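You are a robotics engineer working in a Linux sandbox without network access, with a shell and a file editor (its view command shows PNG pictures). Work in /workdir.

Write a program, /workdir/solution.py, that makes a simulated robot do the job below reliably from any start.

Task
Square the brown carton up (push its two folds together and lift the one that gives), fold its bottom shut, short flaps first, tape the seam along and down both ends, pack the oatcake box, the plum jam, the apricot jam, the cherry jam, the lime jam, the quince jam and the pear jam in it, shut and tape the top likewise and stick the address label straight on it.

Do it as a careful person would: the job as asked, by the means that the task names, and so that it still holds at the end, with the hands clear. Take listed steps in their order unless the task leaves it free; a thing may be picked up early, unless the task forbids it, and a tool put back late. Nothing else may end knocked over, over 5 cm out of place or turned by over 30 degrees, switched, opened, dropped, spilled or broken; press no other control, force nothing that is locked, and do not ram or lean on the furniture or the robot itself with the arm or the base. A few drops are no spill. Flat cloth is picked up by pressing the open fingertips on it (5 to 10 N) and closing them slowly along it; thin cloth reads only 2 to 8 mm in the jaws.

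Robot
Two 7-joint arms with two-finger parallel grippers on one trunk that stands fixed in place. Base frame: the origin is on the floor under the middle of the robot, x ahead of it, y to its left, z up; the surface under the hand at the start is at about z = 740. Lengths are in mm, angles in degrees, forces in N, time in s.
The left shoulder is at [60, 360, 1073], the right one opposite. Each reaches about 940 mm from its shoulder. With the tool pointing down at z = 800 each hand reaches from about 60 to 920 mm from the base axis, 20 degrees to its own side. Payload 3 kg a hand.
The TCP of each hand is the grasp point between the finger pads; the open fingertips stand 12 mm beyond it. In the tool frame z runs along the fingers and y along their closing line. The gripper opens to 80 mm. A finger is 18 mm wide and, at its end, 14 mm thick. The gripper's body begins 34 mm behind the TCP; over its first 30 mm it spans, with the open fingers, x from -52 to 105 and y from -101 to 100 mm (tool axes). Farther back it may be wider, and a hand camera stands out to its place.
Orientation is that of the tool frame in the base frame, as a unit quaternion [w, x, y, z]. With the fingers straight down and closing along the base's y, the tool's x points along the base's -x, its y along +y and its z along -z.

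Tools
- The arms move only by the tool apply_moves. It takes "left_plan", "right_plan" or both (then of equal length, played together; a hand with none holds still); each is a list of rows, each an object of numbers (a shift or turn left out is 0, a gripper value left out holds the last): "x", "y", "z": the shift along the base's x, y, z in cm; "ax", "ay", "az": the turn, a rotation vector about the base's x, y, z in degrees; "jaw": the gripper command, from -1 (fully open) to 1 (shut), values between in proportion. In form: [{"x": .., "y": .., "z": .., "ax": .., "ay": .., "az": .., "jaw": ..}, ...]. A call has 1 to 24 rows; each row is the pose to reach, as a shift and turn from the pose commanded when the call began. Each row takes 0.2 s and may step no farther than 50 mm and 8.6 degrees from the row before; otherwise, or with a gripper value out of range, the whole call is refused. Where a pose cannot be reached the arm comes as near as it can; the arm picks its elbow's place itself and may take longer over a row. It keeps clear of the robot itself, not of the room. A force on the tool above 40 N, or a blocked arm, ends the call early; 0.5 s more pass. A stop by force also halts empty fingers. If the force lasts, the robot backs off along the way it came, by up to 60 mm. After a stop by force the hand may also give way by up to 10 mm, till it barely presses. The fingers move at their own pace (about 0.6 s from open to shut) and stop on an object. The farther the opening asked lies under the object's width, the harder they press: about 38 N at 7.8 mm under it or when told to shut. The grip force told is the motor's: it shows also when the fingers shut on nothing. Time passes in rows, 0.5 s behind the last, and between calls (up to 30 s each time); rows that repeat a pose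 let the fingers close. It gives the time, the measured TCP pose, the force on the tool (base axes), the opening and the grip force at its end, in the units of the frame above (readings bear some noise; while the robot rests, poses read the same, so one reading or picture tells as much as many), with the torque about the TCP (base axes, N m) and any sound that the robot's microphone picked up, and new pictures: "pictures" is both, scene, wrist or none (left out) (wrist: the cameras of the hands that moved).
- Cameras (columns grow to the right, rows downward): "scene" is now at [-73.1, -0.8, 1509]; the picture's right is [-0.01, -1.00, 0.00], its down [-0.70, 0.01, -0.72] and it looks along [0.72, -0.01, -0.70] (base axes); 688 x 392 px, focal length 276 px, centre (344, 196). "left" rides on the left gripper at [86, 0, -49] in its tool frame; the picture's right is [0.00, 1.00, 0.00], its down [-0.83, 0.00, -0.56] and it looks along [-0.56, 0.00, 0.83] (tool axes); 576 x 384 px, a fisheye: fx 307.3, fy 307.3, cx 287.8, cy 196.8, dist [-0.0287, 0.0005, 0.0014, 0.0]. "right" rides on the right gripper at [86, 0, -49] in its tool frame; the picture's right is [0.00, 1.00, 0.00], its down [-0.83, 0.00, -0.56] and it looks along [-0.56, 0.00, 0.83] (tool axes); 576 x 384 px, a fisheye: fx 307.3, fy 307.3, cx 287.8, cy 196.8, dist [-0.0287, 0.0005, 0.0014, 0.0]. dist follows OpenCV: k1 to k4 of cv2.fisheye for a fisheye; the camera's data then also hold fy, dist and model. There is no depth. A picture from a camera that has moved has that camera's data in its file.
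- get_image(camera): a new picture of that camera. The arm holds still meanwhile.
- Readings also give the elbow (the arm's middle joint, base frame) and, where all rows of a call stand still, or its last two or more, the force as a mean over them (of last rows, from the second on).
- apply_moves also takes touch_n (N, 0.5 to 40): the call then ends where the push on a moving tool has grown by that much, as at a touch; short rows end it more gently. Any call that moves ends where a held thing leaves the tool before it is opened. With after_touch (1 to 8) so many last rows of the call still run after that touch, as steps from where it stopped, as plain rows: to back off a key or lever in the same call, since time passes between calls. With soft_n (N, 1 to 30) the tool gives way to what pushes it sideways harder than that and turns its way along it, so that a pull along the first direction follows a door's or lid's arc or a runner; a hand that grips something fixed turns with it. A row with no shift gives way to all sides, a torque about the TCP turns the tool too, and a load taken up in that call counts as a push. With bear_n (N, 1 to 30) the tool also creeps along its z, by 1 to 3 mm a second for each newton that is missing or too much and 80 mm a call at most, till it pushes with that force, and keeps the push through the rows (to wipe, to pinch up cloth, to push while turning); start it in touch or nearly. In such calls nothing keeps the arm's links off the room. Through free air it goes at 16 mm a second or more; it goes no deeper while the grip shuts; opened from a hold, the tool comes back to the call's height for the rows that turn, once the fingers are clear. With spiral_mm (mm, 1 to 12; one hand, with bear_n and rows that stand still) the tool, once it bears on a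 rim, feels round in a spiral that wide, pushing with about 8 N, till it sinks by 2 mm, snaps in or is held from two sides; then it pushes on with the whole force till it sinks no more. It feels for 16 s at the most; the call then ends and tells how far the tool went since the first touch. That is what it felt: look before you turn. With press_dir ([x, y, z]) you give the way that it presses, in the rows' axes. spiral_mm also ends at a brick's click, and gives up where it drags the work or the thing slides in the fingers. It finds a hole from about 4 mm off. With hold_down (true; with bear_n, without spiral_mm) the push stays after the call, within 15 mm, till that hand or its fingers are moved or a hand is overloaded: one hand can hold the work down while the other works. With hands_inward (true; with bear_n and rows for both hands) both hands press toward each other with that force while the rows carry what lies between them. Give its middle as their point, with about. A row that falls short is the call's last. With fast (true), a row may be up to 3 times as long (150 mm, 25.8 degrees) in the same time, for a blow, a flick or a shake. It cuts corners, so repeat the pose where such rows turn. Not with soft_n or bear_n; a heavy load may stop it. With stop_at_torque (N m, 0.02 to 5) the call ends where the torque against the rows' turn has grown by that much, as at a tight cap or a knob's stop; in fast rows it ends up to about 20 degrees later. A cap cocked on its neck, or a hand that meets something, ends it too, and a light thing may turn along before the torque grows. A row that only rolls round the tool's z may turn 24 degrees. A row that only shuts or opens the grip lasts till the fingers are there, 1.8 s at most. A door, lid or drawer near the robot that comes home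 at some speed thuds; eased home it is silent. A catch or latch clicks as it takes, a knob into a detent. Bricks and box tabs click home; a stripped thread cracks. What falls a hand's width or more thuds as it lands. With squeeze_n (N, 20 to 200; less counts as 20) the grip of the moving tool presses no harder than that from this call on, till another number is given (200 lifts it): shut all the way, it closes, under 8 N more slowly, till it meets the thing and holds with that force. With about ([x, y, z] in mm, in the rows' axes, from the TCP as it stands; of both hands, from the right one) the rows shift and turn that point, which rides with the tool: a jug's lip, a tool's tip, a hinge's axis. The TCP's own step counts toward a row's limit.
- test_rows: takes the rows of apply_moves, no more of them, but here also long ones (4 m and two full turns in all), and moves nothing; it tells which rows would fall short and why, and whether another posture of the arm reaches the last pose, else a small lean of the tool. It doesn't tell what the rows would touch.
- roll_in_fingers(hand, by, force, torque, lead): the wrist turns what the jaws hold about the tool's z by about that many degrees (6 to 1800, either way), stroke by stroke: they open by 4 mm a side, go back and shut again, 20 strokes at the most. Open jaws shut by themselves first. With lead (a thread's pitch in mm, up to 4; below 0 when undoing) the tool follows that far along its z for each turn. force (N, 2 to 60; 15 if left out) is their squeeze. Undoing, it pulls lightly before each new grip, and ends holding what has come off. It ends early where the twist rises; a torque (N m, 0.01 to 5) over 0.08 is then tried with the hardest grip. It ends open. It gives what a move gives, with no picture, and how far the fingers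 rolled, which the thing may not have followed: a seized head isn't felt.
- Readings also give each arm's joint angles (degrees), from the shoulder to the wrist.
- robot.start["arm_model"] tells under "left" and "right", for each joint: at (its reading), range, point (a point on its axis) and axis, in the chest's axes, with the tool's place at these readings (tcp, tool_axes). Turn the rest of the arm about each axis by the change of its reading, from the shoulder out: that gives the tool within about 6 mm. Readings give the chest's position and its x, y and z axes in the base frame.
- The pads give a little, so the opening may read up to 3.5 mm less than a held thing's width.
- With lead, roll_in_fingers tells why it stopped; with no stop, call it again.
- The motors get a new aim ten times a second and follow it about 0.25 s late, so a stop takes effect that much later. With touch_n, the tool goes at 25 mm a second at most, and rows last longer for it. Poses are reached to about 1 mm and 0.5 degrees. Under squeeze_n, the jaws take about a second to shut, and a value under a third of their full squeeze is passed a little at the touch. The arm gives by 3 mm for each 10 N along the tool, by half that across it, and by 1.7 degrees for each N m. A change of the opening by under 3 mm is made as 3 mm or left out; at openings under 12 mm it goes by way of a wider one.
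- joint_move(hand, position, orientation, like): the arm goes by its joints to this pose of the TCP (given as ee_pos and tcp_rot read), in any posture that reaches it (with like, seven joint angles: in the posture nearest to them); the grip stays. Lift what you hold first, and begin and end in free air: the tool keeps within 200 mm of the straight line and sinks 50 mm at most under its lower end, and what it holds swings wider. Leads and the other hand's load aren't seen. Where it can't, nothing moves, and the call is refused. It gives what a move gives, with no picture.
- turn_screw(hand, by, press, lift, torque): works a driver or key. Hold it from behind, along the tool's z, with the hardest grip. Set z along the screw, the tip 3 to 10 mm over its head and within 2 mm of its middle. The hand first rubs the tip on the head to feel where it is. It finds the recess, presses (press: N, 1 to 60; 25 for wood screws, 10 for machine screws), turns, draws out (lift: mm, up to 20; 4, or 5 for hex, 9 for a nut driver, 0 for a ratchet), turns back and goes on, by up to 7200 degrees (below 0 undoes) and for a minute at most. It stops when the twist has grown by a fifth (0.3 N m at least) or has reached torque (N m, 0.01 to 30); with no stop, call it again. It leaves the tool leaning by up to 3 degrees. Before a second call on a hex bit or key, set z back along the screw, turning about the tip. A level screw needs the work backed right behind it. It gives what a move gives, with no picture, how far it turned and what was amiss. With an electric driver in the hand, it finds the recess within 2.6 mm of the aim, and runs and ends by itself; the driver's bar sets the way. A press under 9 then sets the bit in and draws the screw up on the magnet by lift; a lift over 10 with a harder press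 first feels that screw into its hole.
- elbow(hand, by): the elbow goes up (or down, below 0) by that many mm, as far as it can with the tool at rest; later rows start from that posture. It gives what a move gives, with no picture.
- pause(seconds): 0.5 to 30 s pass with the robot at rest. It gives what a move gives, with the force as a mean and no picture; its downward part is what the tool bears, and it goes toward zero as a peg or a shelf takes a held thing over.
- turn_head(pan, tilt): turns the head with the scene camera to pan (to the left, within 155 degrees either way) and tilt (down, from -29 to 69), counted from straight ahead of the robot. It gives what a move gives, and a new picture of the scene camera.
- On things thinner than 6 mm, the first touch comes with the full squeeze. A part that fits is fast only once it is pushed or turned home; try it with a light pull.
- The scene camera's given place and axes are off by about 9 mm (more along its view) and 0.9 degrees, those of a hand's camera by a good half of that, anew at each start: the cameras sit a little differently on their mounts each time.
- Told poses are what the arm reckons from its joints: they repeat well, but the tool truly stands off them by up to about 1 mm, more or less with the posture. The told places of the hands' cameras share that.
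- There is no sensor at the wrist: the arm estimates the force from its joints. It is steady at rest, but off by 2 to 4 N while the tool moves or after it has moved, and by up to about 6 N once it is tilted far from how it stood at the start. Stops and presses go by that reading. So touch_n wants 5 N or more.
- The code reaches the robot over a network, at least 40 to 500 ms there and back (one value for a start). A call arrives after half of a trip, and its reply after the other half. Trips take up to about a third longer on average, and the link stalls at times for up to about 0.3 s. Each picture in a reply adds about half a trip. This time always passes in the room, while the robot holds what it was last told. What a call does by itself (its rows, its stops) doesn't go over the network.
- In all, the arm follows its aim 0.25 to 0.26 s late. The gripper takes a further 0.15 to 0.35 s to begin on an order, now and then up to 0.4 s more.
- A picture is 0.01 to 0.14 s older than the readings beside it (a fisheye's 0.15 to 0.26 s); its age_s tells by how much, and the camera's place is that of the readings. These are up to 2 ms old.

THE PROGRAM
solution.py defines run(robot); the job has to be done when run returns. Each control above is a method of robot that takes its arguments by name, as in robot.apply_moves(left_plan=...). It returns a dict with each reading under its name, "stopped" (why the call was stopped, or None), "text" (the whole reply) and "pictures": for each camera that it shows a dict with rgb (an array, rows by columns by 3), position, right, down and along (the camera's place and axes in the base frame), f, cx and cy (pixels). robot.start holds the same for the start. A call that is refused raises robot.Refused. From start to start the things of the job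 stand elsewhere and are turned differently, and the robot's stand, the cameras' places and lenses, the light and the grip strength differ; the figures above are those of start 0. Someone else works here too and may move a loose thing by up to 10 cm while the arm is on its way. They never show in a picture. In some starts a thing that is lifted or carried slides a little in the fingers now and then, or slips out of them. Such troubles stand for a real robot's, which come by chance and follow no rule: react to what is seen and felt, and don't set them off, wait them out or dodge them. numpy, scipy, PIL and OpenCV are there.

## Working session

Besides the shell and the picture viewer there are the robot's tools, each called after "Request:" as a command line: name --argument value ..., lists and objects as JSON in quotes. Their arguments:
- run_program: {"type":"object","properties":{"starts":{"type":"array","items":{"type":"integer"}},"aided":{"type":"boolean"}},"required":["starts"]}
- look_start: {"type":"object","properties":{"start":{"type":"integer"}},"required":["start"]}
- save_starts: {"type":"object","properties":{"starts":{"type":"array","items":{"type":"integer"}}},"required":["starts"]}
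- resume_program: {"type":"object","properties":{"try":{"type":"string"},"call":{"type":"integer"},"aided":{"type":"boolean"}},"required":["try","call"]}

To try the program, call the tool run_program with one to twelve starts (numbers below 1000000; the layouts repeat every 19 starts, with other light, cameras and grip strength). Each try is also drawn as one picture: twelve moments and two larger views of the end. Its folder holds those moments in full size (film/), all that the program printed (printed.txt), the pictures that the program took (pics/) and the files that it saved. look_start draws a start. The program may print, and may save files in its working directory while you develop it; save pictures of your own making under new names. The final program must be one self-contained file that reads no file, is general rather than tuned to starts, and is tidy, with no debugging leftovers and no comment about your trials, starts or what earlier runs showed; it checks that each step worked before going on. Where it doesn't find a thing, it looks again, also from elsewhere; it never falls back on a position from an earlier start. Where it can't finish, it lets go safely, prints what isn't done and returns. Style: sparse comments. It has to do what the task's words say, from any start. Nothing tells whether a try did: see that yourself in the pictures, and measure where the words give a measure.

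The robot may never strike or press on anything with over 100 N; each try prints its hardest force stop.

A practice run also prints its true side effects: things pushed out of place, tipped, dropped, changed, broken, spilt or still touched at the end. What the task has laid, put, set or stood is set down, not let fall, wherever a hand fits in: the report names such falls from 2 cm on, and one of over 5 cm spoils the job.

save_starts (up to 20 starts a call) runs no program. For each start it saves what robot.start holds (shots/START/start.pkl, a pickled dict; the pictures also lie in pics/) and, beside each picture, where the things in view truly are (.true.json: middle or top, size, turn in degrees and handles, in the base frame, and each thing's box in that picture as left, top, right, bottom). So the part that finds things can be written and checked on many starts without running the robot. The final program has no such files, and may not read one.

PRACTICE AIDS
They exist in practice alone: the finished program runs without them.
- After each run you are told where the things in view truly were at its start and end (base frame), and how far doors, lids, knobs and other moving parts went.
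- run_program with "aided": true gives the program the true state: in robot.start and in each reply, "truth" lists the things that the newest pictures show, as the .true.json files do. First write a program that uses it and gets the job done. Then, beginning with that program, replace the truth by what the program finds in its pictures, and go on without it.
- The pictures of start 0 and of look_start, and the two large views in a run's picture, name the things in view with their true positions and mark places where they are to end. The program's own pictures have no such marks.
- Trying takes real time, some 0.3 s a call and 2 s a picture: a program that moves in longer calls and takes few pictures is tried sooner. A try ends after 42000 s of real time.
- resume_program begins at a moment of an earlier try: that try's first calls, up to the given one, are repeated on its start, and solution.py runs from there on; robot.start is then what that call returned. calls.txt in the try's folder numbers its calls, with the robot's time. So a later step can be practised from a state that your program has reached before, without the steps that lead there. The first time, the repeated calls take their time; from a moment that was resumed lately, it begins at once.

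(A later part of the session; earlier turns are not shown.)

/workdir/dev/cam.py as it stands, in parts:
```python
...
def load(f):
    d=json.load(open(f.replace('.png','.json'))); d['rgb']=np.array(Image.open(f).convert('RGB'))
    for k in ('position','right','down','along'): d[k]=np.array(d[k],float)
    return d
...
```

```bash
cd /workdir; echo == 87; python3 dev/lg.py 110_start87 'THINGS|REFIND|STEP|FALLEN' | cut -c1-400; python3 dev/lg.py 110_start87 195 239 | cut -c1-160;  echo == 91; python3 dev/lg.py 110_start91 'REFIND|STEP|CARTON' | cut -c1-200; python3 dev/lg.py 110_start91 185 224 | cut -c1-190
```

```text
== 87
0 STEP 0 looking round wall 0
20 THINGS [('oatca', 665, 417, -14), ('label', 931, 381, 6), ('tape ', 911, -326, 22), ('flat ', 707, 105, -2), ('plum ', 776, 540, 0), ('quinc', 643, -322, 0), ('lime ', 648, -211, 0), ('apric', 663, 531, 0), ('cherr', 787, 362, 0), ('pear ', 730, -205, 0)] table 580 83 -0.0 602.5
20 STEP 1 making room wall 29
23 REFIND oatcake box True  moved 73.6 err [0.9 2.  0.1]
106 STEP 2 squaring the carton wall 157
128 STEP 3 standing it bottom up wall 214
141 STEP 4 shutting the bottom wall 248
196 STEP 5 taping the bottom wall 374
229 REFIND pear jam True  moved 2.8 err [-0.3 -2.8  0. ]
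195 get_i shut:1714>inspect:1329>look:1237  
196 get_i shut:1714>inspect:1329>look:1237  
196 CARTON bottom 2 guess (679.6, -46.5, -11.3) [87, 87, 44, 44] got (679.6, -46.1, -11.3) [86, 87, 44, 44] 0.79 true (680.5, -46.5, -11.1) [87, 87, 43, 43] [89
196 STEP 5 taping the bottom wall 374
197 apply begin:1628>travel:792>play:237 l[720 156 1075]F[-3 -2 -4]w72 r[639 -248 1076]F[-3 1 -2]w72 
198 apply begin:1628>travel:792>play:237 l[712 119 1056]F[-4 -3 -5]w72 r[647 -212 1056]F[-1 0 -2]w72 
199 apply tape:1734>tumble:1689>play:237 l[712 116 985]F[-5 -3 -4]w72 r[647 -209 986]F[-1 0 -2]w72 
200 apply tape:1734>tumble:1690>play:237 l[710 104 905]F[-4 -4 -5]w72 r[650 -197 906]F[-2 1 -2]w72 
201 apply tape:1734>tumble:1691>play:237 l[707 89 905]F[-3 6 -4]w72 r[654 -181 906]F[-4 -11 -1]w72 
202 apply tape:1734>tumble:1692>play:237 l[708 89 906]F[-2 11 -4]w72 r[655 -181 906]F[-6 -15 -1]w72 
203 apply tape:1734>tumble:1702>play:237 l[692 91 913]F[-2 10 -6]w72 r[655 -181 912]F[-4 -14 -4]w72 
204 apply tape:1734>tumble:1705>play:237 l[692 99 906]F[-4 -4 -4]w72 r[652 -190 905]F[0 1 -2]w72 
205 apply tape:1734>tumble:1706>play:237 l[695 125 1056]F[-3 -3 -4]w72 r[648 -215 1055]F[-1 -2 -3]w72 
206 apply inspect:1328>travel:792>play:237 l[701 166 1078]F[-2 -1 -2]w80 r[643 -257 1079]F[0 1 -2]w80 
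207 apply inspect:1328>travel:792>play:237 l[706 202 1098]F[-2 0 -1]w80 r[638 -293 1098]F[-1 0 -2]w80 
208 pause inspect:1329>look:1236>rest:257 l[706 202 1098]F[-1 -1 -1]w80 r[638 -293 1098]F[-1 0 -2]w80 
209 get_i tape:1735>inspect:1329>look:1237  
210 get_i tape:1735>inspect:1329>look:1237  
210 CARTON bottom 2 guess (672.0, -45.0, -7.8) [87, 87, 44, 44] got (672.0, -45.3, -8.0) [84, 84, 42, 44] 0.8 true (673.5, -45.0, -7.8) [87, 87, 42, 42] [89.9]
211 apply pick:1369>travel:792>play:237 l[706 202 1098]F[-1 -2 -1]w80 r[748 -363 846]F[-1 0 -1]w80 
212 pause pick:1372>look:1236>rest:257 l[706 202 1098]F[-1 -1 -1]w80 r[748 -363 846]F[-1 0 0]w80 
213 get_i errand:1536>pick:1372>look:1237  
213 refind quince jam True  moved 1.0 err [ 2.3 -0.8  0. ]
214 apply pick:1379>take:1386>play:237 l[706 202 1098]F[-1 -1 -1]w80 r[745 -365 831]F[2 0 -1]w80 
215 apply take:1387>feel:277>play:237 l[706 202 1098]F[-1 -1 -1]w80 r[746 -364 801]F[0 0 2]w80 
216 apply take:1387>grip:271>play:237 l[706 202 1098]F[-1 -1 -1]w80 r[746 -365 801]F[0 0 1]w49 
217 apply take:1396>shift:267>play:237 l[706 202 1098]F[-1 -1 -2]w80 r[746 -365 890]F[1 0 -3]w49 
218 apply draw_back:796>travel:792>play:237 l[706 202 1098]F[-2 -1 -2]w80 r[560 -300 1081]F[0 2 -2]w49 
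219 apply put:1403>travel:792>play:237 l[706 203 1098]F[-2 1 -3]w80 r[638 -305 888]F[-1 -1 -4]w49 
220 apply put:1406>feel:277>play:237 l[706 202 1098]F[-2 0 -3]w80 r[638 -304 801]F[0 1 0]w49 row 19 (right hand): changed by as much as was asked
221 apply let_go:1415>grip:271>play:237 l[706 202 1098]F[-2 0 -3]w80 r[638 -304 801]F[0 1 0]w63 
222 apply let_go:1418>shift:267>play:237 l[706 202 1098]F[-2 0 -3]w80 r[639 -304 832]F[0 0 -2]w63 
223 apply let_go:1419>shift:267>play:237 l[706 202 1098]F[-1 0 -3]w80 r[638 -304 894]F[1 0 -1]w63 
224 apply draw_back:796>travel:792>play:237 l[706 202 1098]F[-1 0 -2]w80 r[560 -300 1081]F[0 0 1]w63 
225 apply travel:783>change_posture:809>play:237 l[706 202 1098]F[-2 -1 -2]w80 r[795 -244 1100]F[0 0 -1]w80 
226 joint travel:783>change_posture:813>reposture:295 l[706 202 1098]F[-2 -1 -2]w80 r[795 -244 1100]F[-1 1 0]w80 
227 apply pick:1369>travel:792>play:237 l[706 202 1098]F[-1 -1 -3]w80 r[796 -244 846]F[1 -1 0]w80 
228 pause pick:1372>look:1236>rest:257 l[706 202 1098]F[-2 -1 -3]w80 r[795 -244 846]F[0 0 0]w80 
229 get_i errand:1536>pick:1372>look:1237  
229 REFIND pear jam True  moved 2.8 err [-0.3 -2.8  0. ]
230 apply pick:1379>take:1386>play:237 l[706 202 1098]F[-2 -1 -3]w80 r[792 -243 831]F[1 1 0]w80 
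231 apply take:1387>feel:277>play:237 l[706 202 1098]F[-2 -1 -3]w80 r[792 -244 800]F[-1 0 1]w80 
232 apply take:1387>grip:271>play:237 l[706 202 1098]F[-2 -1 -3]w80 r[792 -245 801]F[-1 0 1]w52 
233 apply take:1396>shift:267>play:237 l[706 202 1098]F[-2 -1 -3]w80 r[792 -244 888]F[0 -2 -3]w51 
234 apply travel:790>glide:803>play:237 l[706 202 1098]F[-2 -1 -3]w80 r[792 -244 969]F[-1 -1 -4]w51 
235 apply draw_back:796>travel:792>play:237 l[706 202 1098]F[-2 0 -1]w80 r[559 -299 1080]F[-1 0 -2]w51 
236 apply draw_back:796>travel:792>play:237 l[706 202 1098]F[-2 0 -1]w80 r[560 -299 1080]F[-1 0 -2]w51 
237 apply draw_back:796>travel:792>play:237 l[706 202 1098]F[-2 0 -1]w80 r[560 -299 1080]F[-1 0 -2]w51 
237 FAIL <lambda>:1899>tape:1736>run_tape:1764>handle:1463>get_ready:1753>take_gun:1580>make_room:1548><genexpr>:1548>stand_aside:1539>handle:1463>errand:1537>p
238 get_i   
239 get_i   
== 91
0 STEP 0 looking round wall 0
20 STEP 1 making room wall 33
95 STEP 2 squaring the carton wall 171
119 CARTON lying 2 guess (697.8, -91.9, 6.2) [85] got (696.4, -93.3, 5.5) [82] 0.68 true (698.0, -93.5, 5.6) [81] [81.3]
119 STEP 3 standing it bottom up wall 233
132 STEP 4 shutting the bottom wall 269
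142 CARTON bottom 2 guess (672.0, -59.2, -10.2) [0, 0, 0, 0] got (671.7, -58.6, -10.4) [-2, 0, 0, 0] 0.75 true (672.5, -59.5, -10.2) [0, 0, 0, 0] [90.0]
150 CARTON bottom 2 guess (671.7, -58.6, -10.4) [50, 50, 0, 0] got (671.3, -58.6, -9.8) [48, 50, 0, 0] 0.74 true (672.5, -59.0, -10.2) [50, 51, 0, 0] [89.2]
164 CARTON bottom 2 guess (671.3, -58.6, -9.8) [85, 85, 33, 33] got (672.1, -58.7, -13.6) [84, 82, 24, 24] 0.77 true (673.5, -59.0, -13.0) [84, 84, 25, 23] [90.0]
173 CARTON bottom 2 guess (672.1, -58.7, -13.6) [87, 87, 44, 44] got (671.8, -59.8, -13.6) [87, 87, 44, 44] 0.8 true (673.5, -59.5, -13.5) [87, 87, 43, 43] [89.9]
173 STEP 5 taping the bottom wall 362
187 CARTON bottom 2 guess (672.0, -59.2, -10.2) [87, 87, 44, 44] got (671.7, -60.7, -10.6) [87, 85, 44, 44] 0.79 true (673.5, -59.0, -10.2) [87, 87, 42, 42] [89.9]
185 pause inspect:1329>look:1236>rest:257 l[716 186 1098]F[0 1 -2]w80 r[629 -305 1099]F[0 0 1]w80 
186 get_i tape:1735>inspect:1329>look:1237  
187 get_i tape:1735>inspect:1329>look:1237  
187 CARTON bottom 2 guess (672.0, -59.2, -10.2) [87, 87, 44, 44] got (671.7, -60.7, -10.6) [87, 85, 44, 44] 0.79 true (673.5, -59.0, -10.2) [87, 87, 42, 42] [89.9]
188 apply pick:1369>travel:792>play:237 l[716 187 1099]F[0 1 1]w80 r[864 -355 816]F[0 0 3]w56 
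189 apply pick:1371>glide:803>play:237 l[716 187 1099]F[-1 -1 1]w80 r[863 -356 837]F[1 0 1]w56 
190 pause pick:1372>look:1236>rest:257 l[716 187 1098]F[0 -1 1]w80 r[863 -356 836]F[2 0 1]w56 
191 get_i take_gun:1583>pick:1372>look:1237  
191 refind tape gun True  moved 1.2 err [-2.2 -0.3 -0.4]
192 apply pick:1379>take:1386>play:237 l[716 187 1099]F[0 0 0]w80 r[864 -354 799]F[0 0 2]w56 
193 apply take:1387>feel:277>play:237 l[716 187 1099]F[0 1 0]w80 r[864 -354 769]F[1 0 4]w56 
194 apply take:1387>grip:271>play:237 l[716 187 1098]F[0 0 0]w80 r[864 -354 769]F[2 -1 3]w22 
195 apply take:1396>shift:267>play:237 l[716 187 1098]F[0 2 0]w80 r[864 -355 857]F[1 0 -3]w22 
196 apply begin:1628>travel:792>play:237 l[713 178 1091]F[0 3 1]w0 r[864 -355 857]F[2 0 -3]w22 
197 apply begin:1628>travel:792>play:237 l[711 170 1085]F[1 2 0]w0 r[864 -355 857]F[2 0 -3]w22 
198 apply travel:790>glide:803>play:237 l[710 170 1085]F[-1 4 2]w0 r[863 -354 1116]F[1 0 -2]w22 
199 apply get_ready:1755>travel:792>play:237 l[710 170 1085]F[-1 2 2]w0 r[707 -176 1193]F[1 -1 -2]w22 
200 apply get_ready:1755>travel:792>play:237 l[710 170 1085]F[-1 2 2]w0 r[570 -19 1220]F[-1 0 0]w22 
201 apply handle:1463>get_ready:1757>play:237 l[710 10 1085]F[2 3 2]w0 r[570 -19 1219]F[0 0 -1]w22 
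202 apply handle:1463>get_ready:1758>play:237 l[610 11 1084]F[4 2 2]w0 r[570 -19 1220]F[-1 -1 0]w22 
203 apply handle:1463>get_ready:1759>play:237 l[634 200 1085]F[0 2 1]w0 r[570 -19 1220]F[-1 0 -2]w22 
204 apply handle:1463>get_ready:1761>play:237 l[634 200 1085]F[0 3 1]w0 r[626 -307 1164]F[0 0 0]w22 
205 apply begin:1628>travel:792>play:237 l[660 100 1067]F[0 3 0]w79 r[626 -307 1163]F[0 0 -1]w22 
206 apply begin:1628>travel:792>play:237 l[684 6 1051]F[0 2 0]w79 r[626 -307 1163]F[0 0 -2]w22 
207 apply tape:1736>run_tape:1767>play:237 l[685 6 999]F[0 0 2]w79 r[626 -307 1163]F[0 0 -2]w22 
208 apply tape:1736>run_tape:1768>play:237 l[685 6 945]F[0 0 11]w40 r[626 -307 1163]F[0 0 -3]w22 
209 apply tape:1736>run_tape:1770>play:237 l[685 6 944]F[0 2 10]w40 r[612 -379 974]F[1 -1 0]w22 
210 apply tape:1736>run_tape:1772>play:237 l[686 7 944]F[-1 3 9]w40 r[618 -349 975]F[-1 -6 -2]w23 heard: rip
211 apply tape:1736>run_tape:1773>play:237 l[686 7 944]F[0 3 9]w40 r[628 -296 1075]F[-1 -2 -4]w23 heard: rip
212 apply tape:1736>run_tape:1773>play:237 l[686 7 943]F[0 3 8]w40 r[642 -224 1124]F[-1 -7 10]w23 heard: rip
213 apply tape:1736>run_tape:1776>play:237 l[686 7 943]F[1 3 8]w40 r[658 -141 1122]F[-3 -10 9]w34 
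214 apply tape:1736>run_tape:1777>play:237 l[684 6 952]F[0 0 0]w41 r[658 -137 1117]F[0 0 -2]w22 heard: snap
215 apply tape:1736>run_tape:1778>play:237 l[703 350 1229]F[0 0 -1]w80 r[658 -137 1118]F[0 -1 -2]w22 
216 apply tape:1736>run_tape:1779>play:237 l[703 350 1229]F[0 1 1]w80 r[682 -5 1123]F[-1 -2 -2]w22 
217 apply tape:1736>run_tape:1779>play:237 l[703 351 1229]F[0 2 1]w80 r[707 125 1109]F[0 -2 -2]w22 
218 apply tape:1736>run_tape:1779>play:237 l[703 351 1229]F[-1 1 -1]w80 r[723 208 1043]F[0 -1 -2]w22 
219 apply tape:1736>run_tape:1780>play:237 l[645 -95 1116]F[-2 1 0]w80 r[722 208 1043]F[0 0 -2]w22 
220 apply tape:1736>run_tape:1781>play:237 l[661 -113 962]F[1 -1 -1]w80 r[722 208 1044]F[0 0 -2]w22 
221 apply tape:1736>run_tape:1782>play:237 l[662 -114 937]F[0 1 0]w80 r[723 208 1043]F[0 0 -2]w22 
222 apply tape:1736>run_tape:1783>play:237 l[661 -114 937]F[-1 1 1]w80 r[733 243 1028]F[1 0 8]w22 the left forearm leant on something, up to 16 N / row 15 (right hand): passed its limit at 4
222 FAIL <lambda>:1899>tape:1736>run_tape:1783>play:237>send:251>check_stop:263 Stopped('stopped in row 15 (right hand): the force on the tool passed its limit at 45 N (the readings are from
223 get_i   
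224 get_i   
```

```bash
cd /workdir; cat dev/t49.py; python3 dev/t49.py 110 106 | cut -c1-220; ls runs/110_start91/film; sed -n 210,222p runs/110_start91/calls.txt | tr '\n' ' '
```

```text
import json,glob,sys,re,numpy as np
for f in sorted(glob.glob(f'/workdir/runs/{sys.argv[1]}*/log.jsonl')):
    src=open(f.replace('log.jsonl','solution.py')).read().split('\n'); legs={}
    def flush():
        if 'end' in legs:
            t=np.array(legs['down'][-1]['right_contact_force']); F=lambda k,i=-1:np.array(legs[k][i]['right_contact_force'])-t; W=lambda k:legs[k][-1]['right_gripper_width']
            print(f[14:25],legs['down'][0]['tag'][11:14],'grip %.0f'%legs['down'][0]['right_finger_force'],'z %.0f'%legs['down'][-1]['right_ee_pos'][2],'meet %.1f up %.1f | top %.1f %.1f %.1f %.1f | corner %.1f end %.1f | w %.1f %.1f %.1f'%(-F('meet')[1],-F('up',0)[1],F('up')[2],F('first')[2],F('second',0)[2],F('second')[2],F('corner')[1],F('end')[1],W('meet'),W('corner'),W('cut')),'torque',np.round(np.array(legs['meet'][-1]['right_wrist_torque'])-legs['down'][-1]['right_wrist_torque'],2),[k for k in legs if any('snap' in r['note'] for r in legs[k])])
        legs.clear()
    for r in map(json.loads,open(f)):
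        m=re.search(r'run_tape:(\d+)>play',r.get('where',''))
        if m:
            k=re.search(r'play\((\w+)',src[int(m[1])-1])[1]
            if k=='near': flush()
            legs.setdefault(k,[]).append(r)
    flush()
110_start74 bot grip 42 z 1004 meet 9.0 up 1.6 | top 5.6 8.1 11.2 6.4 | corner 5.5 end 7.5 | w 21.8 21.8 22.2 torque [-0.96  0.19  0.07] ['cut']
110_start74 top grip 42 z 920 meet 8.3 up 3.1 | top 3.1 7.0 13.2 5.0 | corner 5.2 end 6.2 | w 21.8 21.8 22.2 torque [-0.98  0.08  0.1 ] ['up', 'end']
110_start76 bot grip 40 z 1004 meet 6.7 up 2.2 | top -2.5 6.5 12.9 2.9 | corner 5.5 end 6.7 | w 22.1 22.1 22.1 torque [-1.14 -0.18 -0.16] []
110_start76 top grip 41 z 920 meet 6.4 up 2.8 | top -0.3 7.3 12.4 2.6 | corner 8.3 end 7.9 | w 22.1 22.1 22.1 torque [-1.06 -0.16  0.07] ['up', 'end']
110_start77 bot grip 24 z 974 meet 4.8 up 1.7 | top 5.7 8.6 12.8 2.4 | corner 4.8 end 6.4 | w 22.0 22.6 23.9 torque [-0.34  0.06  0.1 ] []
110_start77 top grip 24 z 893 meet 6.0 up 0.7 | top 5.5 7.2 13.7 2.1 | corner 8.3 end 5.6 | w 22.0 22.6 23.9 torque [-0.49  0.    0.09] ['end']
110_start78 bot grip 34 z 1003 meet 7.7 up 4.6 | top 3.9 7.1 12.7 3.9 | corner 4.1 end 4.0 | w 22.0 22.0 22.0 torque [-0.82 -0.06 -0.06] ['cut']
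110_start78 top grip 35 z 920 meet 8.0 up 2.4 | top 2.1 7.0 10.5 2.8 | corner 5.5 end 6.0 | w 22.2 22.0 22.0 torque [-0.78 -0.08  0.34] ['up', 'end']
110_start79 bot grip 45 z 1004 meet 9.0 up 2.4 | top 2.1 4.4 10.5 2.8 | corner 7.6 end 7.7 | w 21.9 21.9 22.3 torque [-0.93 -0.01 -0.03] ['cut']
110_start79 top grip 45 z 920 meet 9.5 up 5.6 | top 0.1 6.9 10.7 5.1 | corner 5.5 end 7.0 | w 21.9 21.9 22.1 torque [-0.92  0.12  0.36] ['up', 'end']
110_start80 bot grip 26 z 981 meet 8.1 up 2.2 | top 10.4 9.6 14.5 4.6 | corner 5.6 end 5.5 | w 22.1 22.7 23.7 torque [-0.53  0.11  0.08] []
110_start80 top grip 26 z 898 meet 7.0 up 1.0 | top 12.4 9.5 15.3 4.3 | corner 8.2 end 6.9 | w 22.1 22.7 23.7 torque [-0.83 -0.01  0.09] ['meet', 'up', 'end']
110_start82 bot grip 22 z 975 meet 6.2 up 1.5 | top 9.2 8.2 13.2 4.2 | corner 3.8 end 3.5 | w 22.3 22.7 23.4 torque [-0.35  0.27 -0.16] []
110_start82 top grip 23 z 890 meet 6.6 up 2.3 | top 10.1 9.5 12.8 3.3 | corner 4.3 end 3.3 | w 22.3 23.0 23.4 torque [-0.52 -0.05  0.13] ['meet', 'up', 'end']
110_start83 bot grip 24 z 973 meet 6.7 up 3.1 | top 7.8 7.7 12.4 2.4 | corner 2.7 end 3.4 | w 22.0 23.0 23.8 torque [-0.36 -0.05 -0.14] []
110_start83 top grip 24 z 890 meet 6.7 up 2.3 | top 9.1 7.0 11.9 2.6 | corner 6.0 end 6.7 | w 22.3 23.0 23.8 torque [-0.45 -0.22  0.02] ['meet', 'up', 'end']
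110_start84 bot grip 32 z 1000 meet 6.2 up 3.3 | top 7.7 7.9 11.9 4.9 | corner 8.7 end 7.3 | w 22.0 22.0 22.6 torque [-0.61 -0.01 -0.11] []
110_start84 top grip 33 z 917 meet 7.1 up 1.8 | top 4.8 7.6 12.2 2.8 | corner 7.5 end 6.6 | w 22.0 22.0 22.6 torque [-1.07 -0.12  0.14] ['up', 'end']
00_0s.png
01_24s.png
02_50s.png
03_77s.png
04_104s.png
05_133s.png
06_169s.png
07_214s.png
08_271s.png
09_345s.png
10_435s.png
11_538s.png
210 493.6 s apply_moves 211 499.2 s apply_moves 212 504.6 s apply_moves 213 507.9 s apply_moves 214 509.5 s apply_moves 215 512.9 s apply_moves 216 517.0 s apply_moves 217 521.2 s apply_moves 218 525.1 s apply_moves 219 528.7 s apply_moves 220 531.1 s apply_moves 221 533.2 s apply_moves 222 537.0 s apply_moves 
```

```bash
cd /workdir; python3 - <<'P'
import json
for run,a,b in ('110_start91',207,217),:
  for l in open(f'/workdir/runs/{run}/log.jsonl'):
    r=json.loads(l)
    if r['call']!='say' and a<=r['n']<=b and 'left_joint angles' in r: print(r['n'],r['right_ee_pos'],r['right_contact_force'],r['right_wrist_torque'],r['right_gripper_width'],r['right_finger_force'],r['right_joint angles'],r['note'][:80])
P
python3 dev/t49.py 106 | cut -c1-200; cat src/x_up.py; cat dev/sheet.py
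```

```text
207 [625.6, -306.7, 1163.4] [0.0, -0.5, -2.5] [0.19, 0.22, 0.1] 22.0 19.4 [32.9, -14.7, -21.4, 143.7, -149.5, 54.0, -10.0] 
208 [625.6, -306.7, 1163.4] [-0.1, -0.4, -2.7] [0.13, 0.21, 0.06] 22.0 20.4 [32.9, -14.7, -21.4, 143.6, -149.5, 53.9, -10.0] 
209 [611.6, -379.4, 973.6] [0.7, -0.6, -0.5] [0.27, 0.33, 0.25] 22.0 20.1 [30.0, 9.8, -24.4, 149.8, -156.6, 73.4, 45.3] 
210 [618.3, -349.2, 974.6] [-0.8, -6.4, -1.8] [-0.36, 0.12, 0.17] 22.8 19.7 [35.3, 11.2, -25.3, 148.0, -151.6, 73.5, 43.6] heard: rip
211 [627.9, -296.5, 1075.2] [-0.6, -1.7, -3.5] [-0.01, -0.05, -0.06] 23.1 20.3 [36.7, -3.1, -22.7, 146.0, -149.1, 64.4, 8.4] heard: rip
212 [642.5, -224.5, 1123.5] [-1.3, -6.9, 9.7] [-0.38, 0.11, 0.09] 23.4 20.3 [38.9, -3.5, -17.4, 139.3, -142.3, 61.7, -19.1] heard: rip
213 [658.1, -140.9, 1122.3] [-3.4, -9.6, 8.8] [-1.7, 0.8, 0.17] 34.3 20.1 [42.3, 4.2, -12.8, 130.3, -132.8, 62.4, -26.3] 
214 [657.6, -136.8, 1117.2] [-0.5, -0.1, -2.4] [0.4, 0.22, -0.05] 22.0 19.9 [42.5, 5.0, -12.4, 130.2, -132.4, 63.6, -22.6] heard: snap
215 [657.6, -137.0, 1117.5] [-0.1, -0.6, -2.2] [0.39, 0.35, 0.08] 22.0 19.9 [42.5, 5.0, -12.4, 130.2, -132.4, 63.5, -22.7] 
216 [682.1, -5.0, 1123.4] [-1.0, -1.5, -1.7] [0.38, 0.15, 0.19] 22.0 19.8 [49.7, 17.9, -11.3, 112.1, -123.6, 62.0, -55.9] 
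217 [706.7, 125.1, 1109.3] [0.2, -2.3, -2.0] [0.47, 0.08, 0.32] 22.0 19.8 [51.9, 35.4, -7.8, 87.3, -114.7, 60.4, -81.5] 
106_start65 bot grip 43 z 1004 meet 7.3 up 3.7 | top 7.9 8.2 12.6 4.6 | corner 6.1 end 5.8 | w 21.9 21.9 22.1 torque [-0.85  0.02  0.1 ] ['cut']
106_start65 top grip 43 z 920 meet 9.1 up 5.9 | top 7.4 9.3 12.8 4.8 | corner 5.2 end 5.4 | w 22.1 21.9 22.1 torque [-1.06  0.11  0.19] ['up', 'end', 'cut']
106_start67 bot grip 23 z 974 meet 5.7 up -0.1 | top 7.8 9.8 11.9 3.6 | corner 5.2 end 6.6 | w 22.0 22.3 23.9 torque [-0.46  0.15  0.06] []
106_start67 top grip 23 z 890 meet 7.0 up -0.5 | top 13.1 6.9 12.9 4.7 | corner 8.2 end 5.5 | w 22.3 22.6 24.2 torque [-0.5  -0.26  0.01] ['meet', 'up', 'end']
106_start69 bot grip 38 z 1004 meet 7.0 up 0.4 | top 0.0 7.2 12.5 3.5 | corner 8.1 end 6.4 | w 22.1 22.1 22.1 torque [-0.75 -0.25  0.26] []
106_start69 top grip 39 z 920 meet 7.2 up 1.1 | top 0.0 7.4 10.7 3.8 | corner 8.9 end 7.7 | w 22.1 22.1 22.1 torque [-0.85  0.08  0.24] ['up', 'end']
106_start70 bot grip 27 z 984 meet 8.4 up 2.2 | top 4.4 6.8 12.5 4.1 | corner 4.5 end 6.0 | w 22.1 22.0 22.8 torque [-0.6  -0.01  0.17] []
106_start70 top grip 27 z 901 meet 6.2 up 3.8 | top 5.6 8.0 10.0 2.6 | corner 6.8 end 3.4 | w 22.1 22.4 23.5 torque [-0.64  0.14 -0.09] ['meet', 'up', 'end']
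106_start71 bot grip 28 z 988 meet 7.2 up 0.1 | top 5.5 7.3 11.6 2.2 | corner 4.4 end 7.5 | w 22.2 22.2 22.6 torque [-0.65  0.31  0.01] []
106_start71 top grip 28 z 904 meet 6.3 up -0.0 | top 5.7 7.1 11.9 2.8 | corner 7.4 end 6.9 | w 22.2 22.6 22.6 torque [-0.62 -0.25  0.09] ['up', 'end']
106_start72 bot grip 25 z 978 meet 6.2 up 2.5 | top 9.6 10.2 16.1 5.3 | corner 4.5 end 5.6 | w 22.0 22.6 23.8 torque [-0.41 -0.1  -0.04] []
106_start73 bot grip 32 z 999 meet 6.2 up 3.0 | top 7.6 6.4 12.3 2.1 | corner 5.3 end 5.5 | w 22.1 22.1 22.4 torque [-0.79 -0.05  0.11] ['cut']
106_start73 top grip 32 z 914 meet 7.4 up 2.8 | top 1.8 7.0 11.6 3.8 | corner 8.3 end 5.6 | w 22.1 22.1 22.9 torque [-0.95  0.2   0.04] ['up', 'end']


def drive(robot,first,last,state=None,n=0):
    r=Spy(robot,173); job=thaw(state,r); bot=job.bot
    for h in SIDES: bot.aim[h]=bot.pose(h)
    T={'plum':(636,365),'apricot':(623,539),'cherry':(671,243),'lime':(618,-308),'quince':(636,-392),'pear':(767,-287)}
    for jar in job.goods[1:]: jar.frame=Frame(*T[jar.name[:-4]],0)
    for jar in job.goods[1:]:
        hand=job.hand_for(jar)
        try:
            job.handle(hand,lambda: job.look_for(hand,jar)); job.look_at(hand,jar.frame,960,50,0); print(jar.name,jar.frame.origin,r.T[jar.name],r.n)
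        except Trouble as e:
            print(jar.name,e,jar.frame.origin,jar.frame.yaw,r.n)
            if job.held: break
import sys
from PIL import Image,ImageDraw
# sheet.py cols scale files...
cols=int(sys.argv[1]); sc=float(sys.argv[2]); ims=[]
for f in sys.argv[3:]:
    f,*c=f.split('@'); f=sorted(__import__('glob').glob(f))[-1]; a=Image.open(f).convert('RGB')
    if c: a=a.crop(tuple(map(int,c[0].split(','))))
    a=a.resize((int(a.width*sc),int(a.height*sc)),Image.LANCZOS); ImageDraw.Draw(a).text((3,3),f.split('/')[-1],fill=(255,255,0)); ims.append(a)
w=max(a.width for a in ims);h=max(a.height for a in ims)
W=Image.new('RGB',(w*min(cols,len(ims)),h*((len(ims)+cols-1)//cols)))
for i,a in enumerate(ims): W.paste(a,((i%cols)*w,(i//cols)*h))
W.save('/workdir/v/a.png')
```

```bash
cd /workdir; cat dev/t53.py; python3 dev/t53.py 110 106 095| cut -c1-200; python3 dev/t53.py 106 | cut -c1-200;  python3 - <<'P'
import json
for run,a,b in ('110_start75',60,86),:
  for l in open(f'/workdir/runs/{run}/log.jsonl'):
    r=json.loads(l)
    if r['call']!='say' and a<=r['n']<=b and 'left_joint angles' in r: print(r['n'],r['where'][-40:],r['right_ee_pos'],r['right_joint angles'],r['note'][:180])
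import pickle
print(pickle.load(open('/workdir/shots/0/start.pkl','rb'))['arm_model']['right']['range'])
P
```

```text
import json,glob,sys,re,numpy as np
np.set_printoptions(precision=0,suppress=True,linewidth=220)
for f in sorted(sum((glob.glob(f'/workdir/runs/{a}*/log.jsonl') for a in sys.argv[1:]),[])):
    src=open(f.replace('log.jsonl','solution.py')).read().split('\n'); o=[]
    for r in map(json.loads,open(f)):
        m=re.search(r'(stick_label|peel_label):(\d+)>(play|grip)',r.get('where',''))
        if m:
            line=src[int(m[2])-1]; k=re.search(r'play\((?:\{LEFT: )?(\w+)',line); k=k[1] if k else 'grip'
            if k in ('scoop','peel','near','lay','off','away','grip'):
                o.append('%s%s%s%s'%(k[:4],np.array(r['left_contact_force']).round().astype(int).tolist(),' w%.1f'%r['left_gripper_width']*(k=='grip'),'!'+r['stopped'][:12] if r['stopped'] else ''))
    if o: print(f[14:25],' '.join(o).replace(', ',','))
095_start52 near[-1,0,0] scoo[-1,-2,-1] grip[3,-1,1] w0.4 peel[1,-1,-2] grip[-1,-3,1] w31.5 grip[-1,-4,1] w31.5 grip[-3,-4,-1] w31.5
095_start54 near[1,0,0] scoo[0,-1,-2] grip[3,0,4] w0.4 peel[3,0,-1] grip[0,0,0] w29.6 grip[-1,0,0] w29.6 grip[0,0,-1] w29.6
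095_start56 near[-1,1,0] scoo[-1,0,1] grip[-1,0,1] w0.4 peel[0,1,1] grip[0,1,2] w32.3 grip[1,0,2] w28.9 grip[1,1,0] w28.9
095_start57 near[-1,0,-1] scoo[0,-1,-3] grip[2,0,-1] w0.4 peel[0,-1,-3] grip[0,0,-1] w31.9 grip[-1,-1,0] w28.9 grip[0,0,-2] w28.9
095_start61 near[-1,0,-2] scoo[-8,0,2] grip[2,0,3] w0.6 peel[-1,1,-2] grip[0,0,-1] w30.0 grip[0,1,-2] w30.0 grip[0,-1,-1] w30.0
106_start65 near[-3,-1,0] scoo[-4,0,0] grip[0,0,3] w0.3 peel[-4,-1,0] grip[-2,-1,1] w31.6 grip[-1,1,0] w28.9 grip[-2,0,0] w28.9
106_start67 near[0,0,-2] scoo[-2,-1,-4] grip[-1,0,-2] w0.9 peel[0,1,-1] grip[1,-1,-1] w29.1 grip[1,-1,-1] w29.1 grip[-1,0,0] w31.3
106_start69 near[-2,0,2] scoo[-2,1,0] grip[-1,1,1] w0.5 peel[-1,2,1] grip[-1,1,1] w29.9 grip[0,1,1] w29.9 grip[-1,2,1] w29.9
106_start70 near[-1,-3,1] scoo[-1,-3,1] grip[-4,-3,1] w0.6 peel[-2,-3,0] grip[-1,0,1] w30.9 grip[-1,0,-1] w30.9 grip[0,0,0] w30.9
106_start71 near[1,0,1] scoo[1,0,-1] grip[8,-1,6] w1.6 peel[2,0,1] grip[0,0,0] w30.8 grip[0,0,0] w30.8 grip[0,1,0] w30.8
106_start73 near[0,0,1] scoo[-3,1,1] grip[0,1,2] w0.5 peel[0,1,1] grip[0,0,0] w29.1 grip[1,1,-1] w29.1 grip[-1,2,2] w29.1
110_start74 near[0,-1,0] scoo[0,-2,-1] grip[4,-2,3] w0.4!stopped in r
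110_start76 near[2,1,1] scoo[0,2,0] grip[0,0,3] w0.5 peel[2,1,1] grip[1,1,1] w29.6 grip[0,1,1] w29.6 grip[1,0,1] w29.6
110_start77 near[1,3,-1] scoo[0,2,-1] grip[-2,2,9] w0.9 peel[6,1,-2] grip[0,0,0] w29.8 grip[0,1,-1] w29.8 grip[1,-1,0] w29.8
110_start78 near[0,-1,-1] scoo[-3,0,-1] grip[4,-1,2] w0.5 peel[0,-1,0] grip[-1,-1,-2] w29.8 grip[-1,1,0] w29.8 grip[-1,-1,-1] w29.8
110_start79 near[-1,2,0] scoo[-4,2,1] grip[0,5,6] w0.3 peel[-1,3,1] grip[0,2,0] w31.6 grip[0,1,0] w29.1 grip[0,2,0] w29.1
110_start80 near[0,-1,0] scoo[-1,0,-2] grip[6,2,3] w0.6 peel[3,-1,-1] grip[1,0,2] w30.1 grip[1,-1,0] w30.1 grip[2,0,0] w30.1
110_start82 near[0,-1,3] scoo[-1,-1,0] grip[8,-1,7] w1.1 peel[3,0,0] grip[-1,-1,2] w29.5 grip[0,-1,1] w29.5 grip[-2,-1,0] w29.5
110_start83 near[3,0,0] scoo[2,0,0] grip[4,0,5] w0.4 peel[1,0,1] grip[2,-1,0] w31.7 grip[2,0,0] w31.7 grip[1,-1,0] w31.7
110_start84 near[-1,3,0] scoo[-1,3,1] grip[-2,3,1] w0.4 peel[0,3,0] grip[0,2,0] w28.8 grip[0,3,0] w31.0 grip[-1,2,0] w31.0
106_start65 near[-3,-1,0] scoo[-4,0,0] grip[0,0,3] w0.3 peel[-4,-1,0] grip[-2,-1,1] w31.6 grip[-1,1,0] w28.9 grip[-2,0,0] w28.9
106_start67 near[0,0,-2] scoo[-2,-1,-4] grip[-1,0,-2] w0.9 peel[0,1,-1] grip[1,-1,-1] w29.1 grip[1,-1,-1] w29.1 grip[-1,0,0] w31.3
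106_start69 near[-2,0,2] scoo[-2,1,0] grip[-1,1,1] w0.5 peel[-1,2,1] grip[-1,1,1] w29.9 grip[0,1,1] w29.9 grip[-1,2,1] w29.9
106_start70 near[-1,-3,1] scoo[-1,-3,1] grip[-4,-3,1] w0.6 peel[-2,-3,0] grip[-1,0,1] w30.9 grip[-1,0,-1] w30.9 grip[0,0,0] w30.9
106_start71 near[1,0,1] scoo[1,0,-1] grip[8,-1,6] w1.6 peel[2,0,1] grip[0,0,0] w30.8 grip[0,0,0] w30.8 grip[0,1,0] w30.8
106_start73 near[0,0,1] scoo[-3,1,1] grip[0,1,2] w0.5 peel[0,1,1] grip[0,0,0] w29.1 grip[1,1,-1] w29.1 grip[-1,2,2] w29.1
60 6>pick:1379>take:1396>shift:267>play:237 [682.4, -288.1, 887.7] [64.3, 55.9, -68.9, 105.6, 59.1, 64.4, 112.5] 
61 3>travel:783>change_posture:809>play:237 [580.7, -435.8, 888.2] [65.8, 48.4, -76.5, 127.3, 59.8, 57.6, 93.1] 
62 _table:1428>put:1403>travel:792>play:237 [580.9, -435.7, 888.2] [65.7, 48.4, -76.5, 127.2, 59.8, 57.7, 93.1] 
63 on_table:1428>put:1406>feel:277>play:237 [580.4, -435.4, 800.6] [57.4, 54.1, -63.7, 125.4, 69.5, 51.1, 88.5] stopped in row 19 (right hand): the force on the tool changed by as much as was asked; the commanded pose now lies on the row's line, as far along as the tool got
64 8>put:1410>let_go:1415>grip:271>play:237 [580.4, -435.4, 800.6] [57.4, 54.1, -63.7, 125.4, 69.5, 51.1, 88.5] 
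65 >put:1410>let_go:1418>shift:267>play:237 [580.8, -435.1, 830.5] [60.0, 51.4, -67.6, 126.5, 65.8, 52.7, 90.3] 
66 >put:1410>let_go:1419>shift:267>play:237 [580.3, -435.2, 893.5] [66.3, 47.7, -77.2, 127.5, 58.9, 57.7, 93.4] 
67 5>travel:783>change_posture:809>play:237 [580.5, -435.4, 893.2] [66.2, 47.7, -77.2, 127.4, 58.9, 57.7, 93.5] 
68 5>travel:783>change_posture:809>play:237 [580.3, -435.4, 893.3] [66.2, 47.7, -77.2, 127.4, 58.9, 57.7, 93.5] 
69 5>travel:783>change_posture:809>play:237 [547.3, -361.9, 895.1] [65.0, 33.3, -69.9, 126.6, 41.5, 64.9, 40.6] 
70 5>travel:783>change_posture:809>play:237 [562.6, -324.2, 1050.6] [111.1, 18.7, -110.7, 128.3, 20.3, 60.0, -10.9] 
71 :1551>look_over:1475>travel:792>play:237 [562.6, -323.7, 1050.6] [111.1, 18.6, -110.6, 128.3, 20.2, 60.0, -10.8] 
72 m:1551>look_over:1476>look:1236>rest:257 [562.6, -323.7, 1050.6] [111.1, 18.6, -110.6, 128.3, 20.2, 60.0, -10.8] 
75 _out:1663>begin:1628>travel:792>play:237 [750.9, -237.7, 865.1] [147.9, -59.6, -122.6, 86.5, -53.8, 64.4, -60.9] 
76 square:1652>open_out:1664>play:237 [750.6, -238.1, 805.5] [149.7, -64.8, -125.9, 85.4, -57.5, 60.4, -59.7] 
77 re:1652>open_out:1665>look:1236>rest:257 [750.6, -238.3, 805.6] [149.7, -64.8, -125.9, 85.4, -57.5, 60.4, -59.7] 
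80 square:1652>open_out:1669>play:237 [749.5, -223.1, 755.7] [153.9, -69.0, -129.8, 82.5, -59.6, 57.4, -57.9] 
81 square:1652>open_out:1670>play:237 [749.1, -216.8, 834.1] [150.9, -62.7, -124.1, 85.4, -56.3, 62.8, -58.3] 
82 square:1652>open_out:1670>play:237 [747.4, -208.5, 908.6] [159.9, -56.5, -123.4, 80.8, -67.5, 82.8, -50.8] 
83 square:1652>open_out:1670>play:237 [741.4, -171.3, 921.0] [163.7, -85.6, -89.5, 73.2, -115.2, 120.7, -49.3] 
84 en_out:1672>press:289>shift:267>play:237 [741.6, -171.2, 919.5] [163.8, -85.6, -89.6, 73.2, -115.2, 120.6, -49.3] 
85 square:1652>open_out:1674>play:237 [741.3, -171.5, 917.0] [163.7, -85.8, -89.7, 73.3, -115.2, 120.5, -49.1] 
86 square:1652>open_out:1675>play:237 [741.4, -171.6, 917.0] [163.9, -85.8, -89.7, 72.8, -115.1, 120.7, -48.9] right hand out of reach, approached as far as the arm can: row 1 (row 1: joint 1 at its end (1 is at the shoulder); short by 4.0 mm and 0.0 degrees)
[[-164.0, 164.0], [-99.0, 99.0], [-164.0, 164.0], [6.0, 174.0], [-164.0, 164.0], [-33.0, 179.0], [-209.0, 119.0]]
```

```bash
cd /workdir/src; ls; wc -l p*.py; cat go.sh mk.sh
```

```text
dbg.py
go.sh
mk.sh
p1_core.py
p2_view.py
p3_pilot.py
p4_moves.py
p5_carton.py
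p6_job.py
x_card.py
x_fall.py
x_fine.py
x_lay.py
x_survey.py
x_tuck.py
x_up.py
  300 p1_core.py
  339 p2_view.py
  185 p3_pilot.py
  229 p4_moves.py
  117 p5_carton.py
  758 p6_job.py
 1928 total
#!/bin/bash
# go.sh ORACLE first last [run]   builds the dev solution; with a run, embeds that run's state for the first step
cd /workdir/src
python3 - "$@" <<'P' > /tmp/x_run.py
import sys,glob,base64
o,first,last=sys.argv[1:4]; print('ORACLE =',bool(int(o)))
if len(sys.argv)>4:
    f=glob.glob(f'/workdir/runs/{sys.argv[4]}/state{first}_*.pkl')[0]; n=int(f[:-4].split('_')[-1]); print('resume at call',n,file=sys.stderr)
    print(f'import base64\ndef run(robot): drive(robot,{first},{last},base64.b64decode({base64.b64encode(open(f,"rb").read())!r}),{n})')
else: print(f'def run(robot): drive(robot,{first},{last})')
P
./mk.sh dbg.py $EXTRA /tmp/x_run.py
#!/bin/bash
cd /workdir/src; cat p[0-9]_*.py "$@" > /workdir/solution.py; python3 -m py_compile /workdir/solution.py
```

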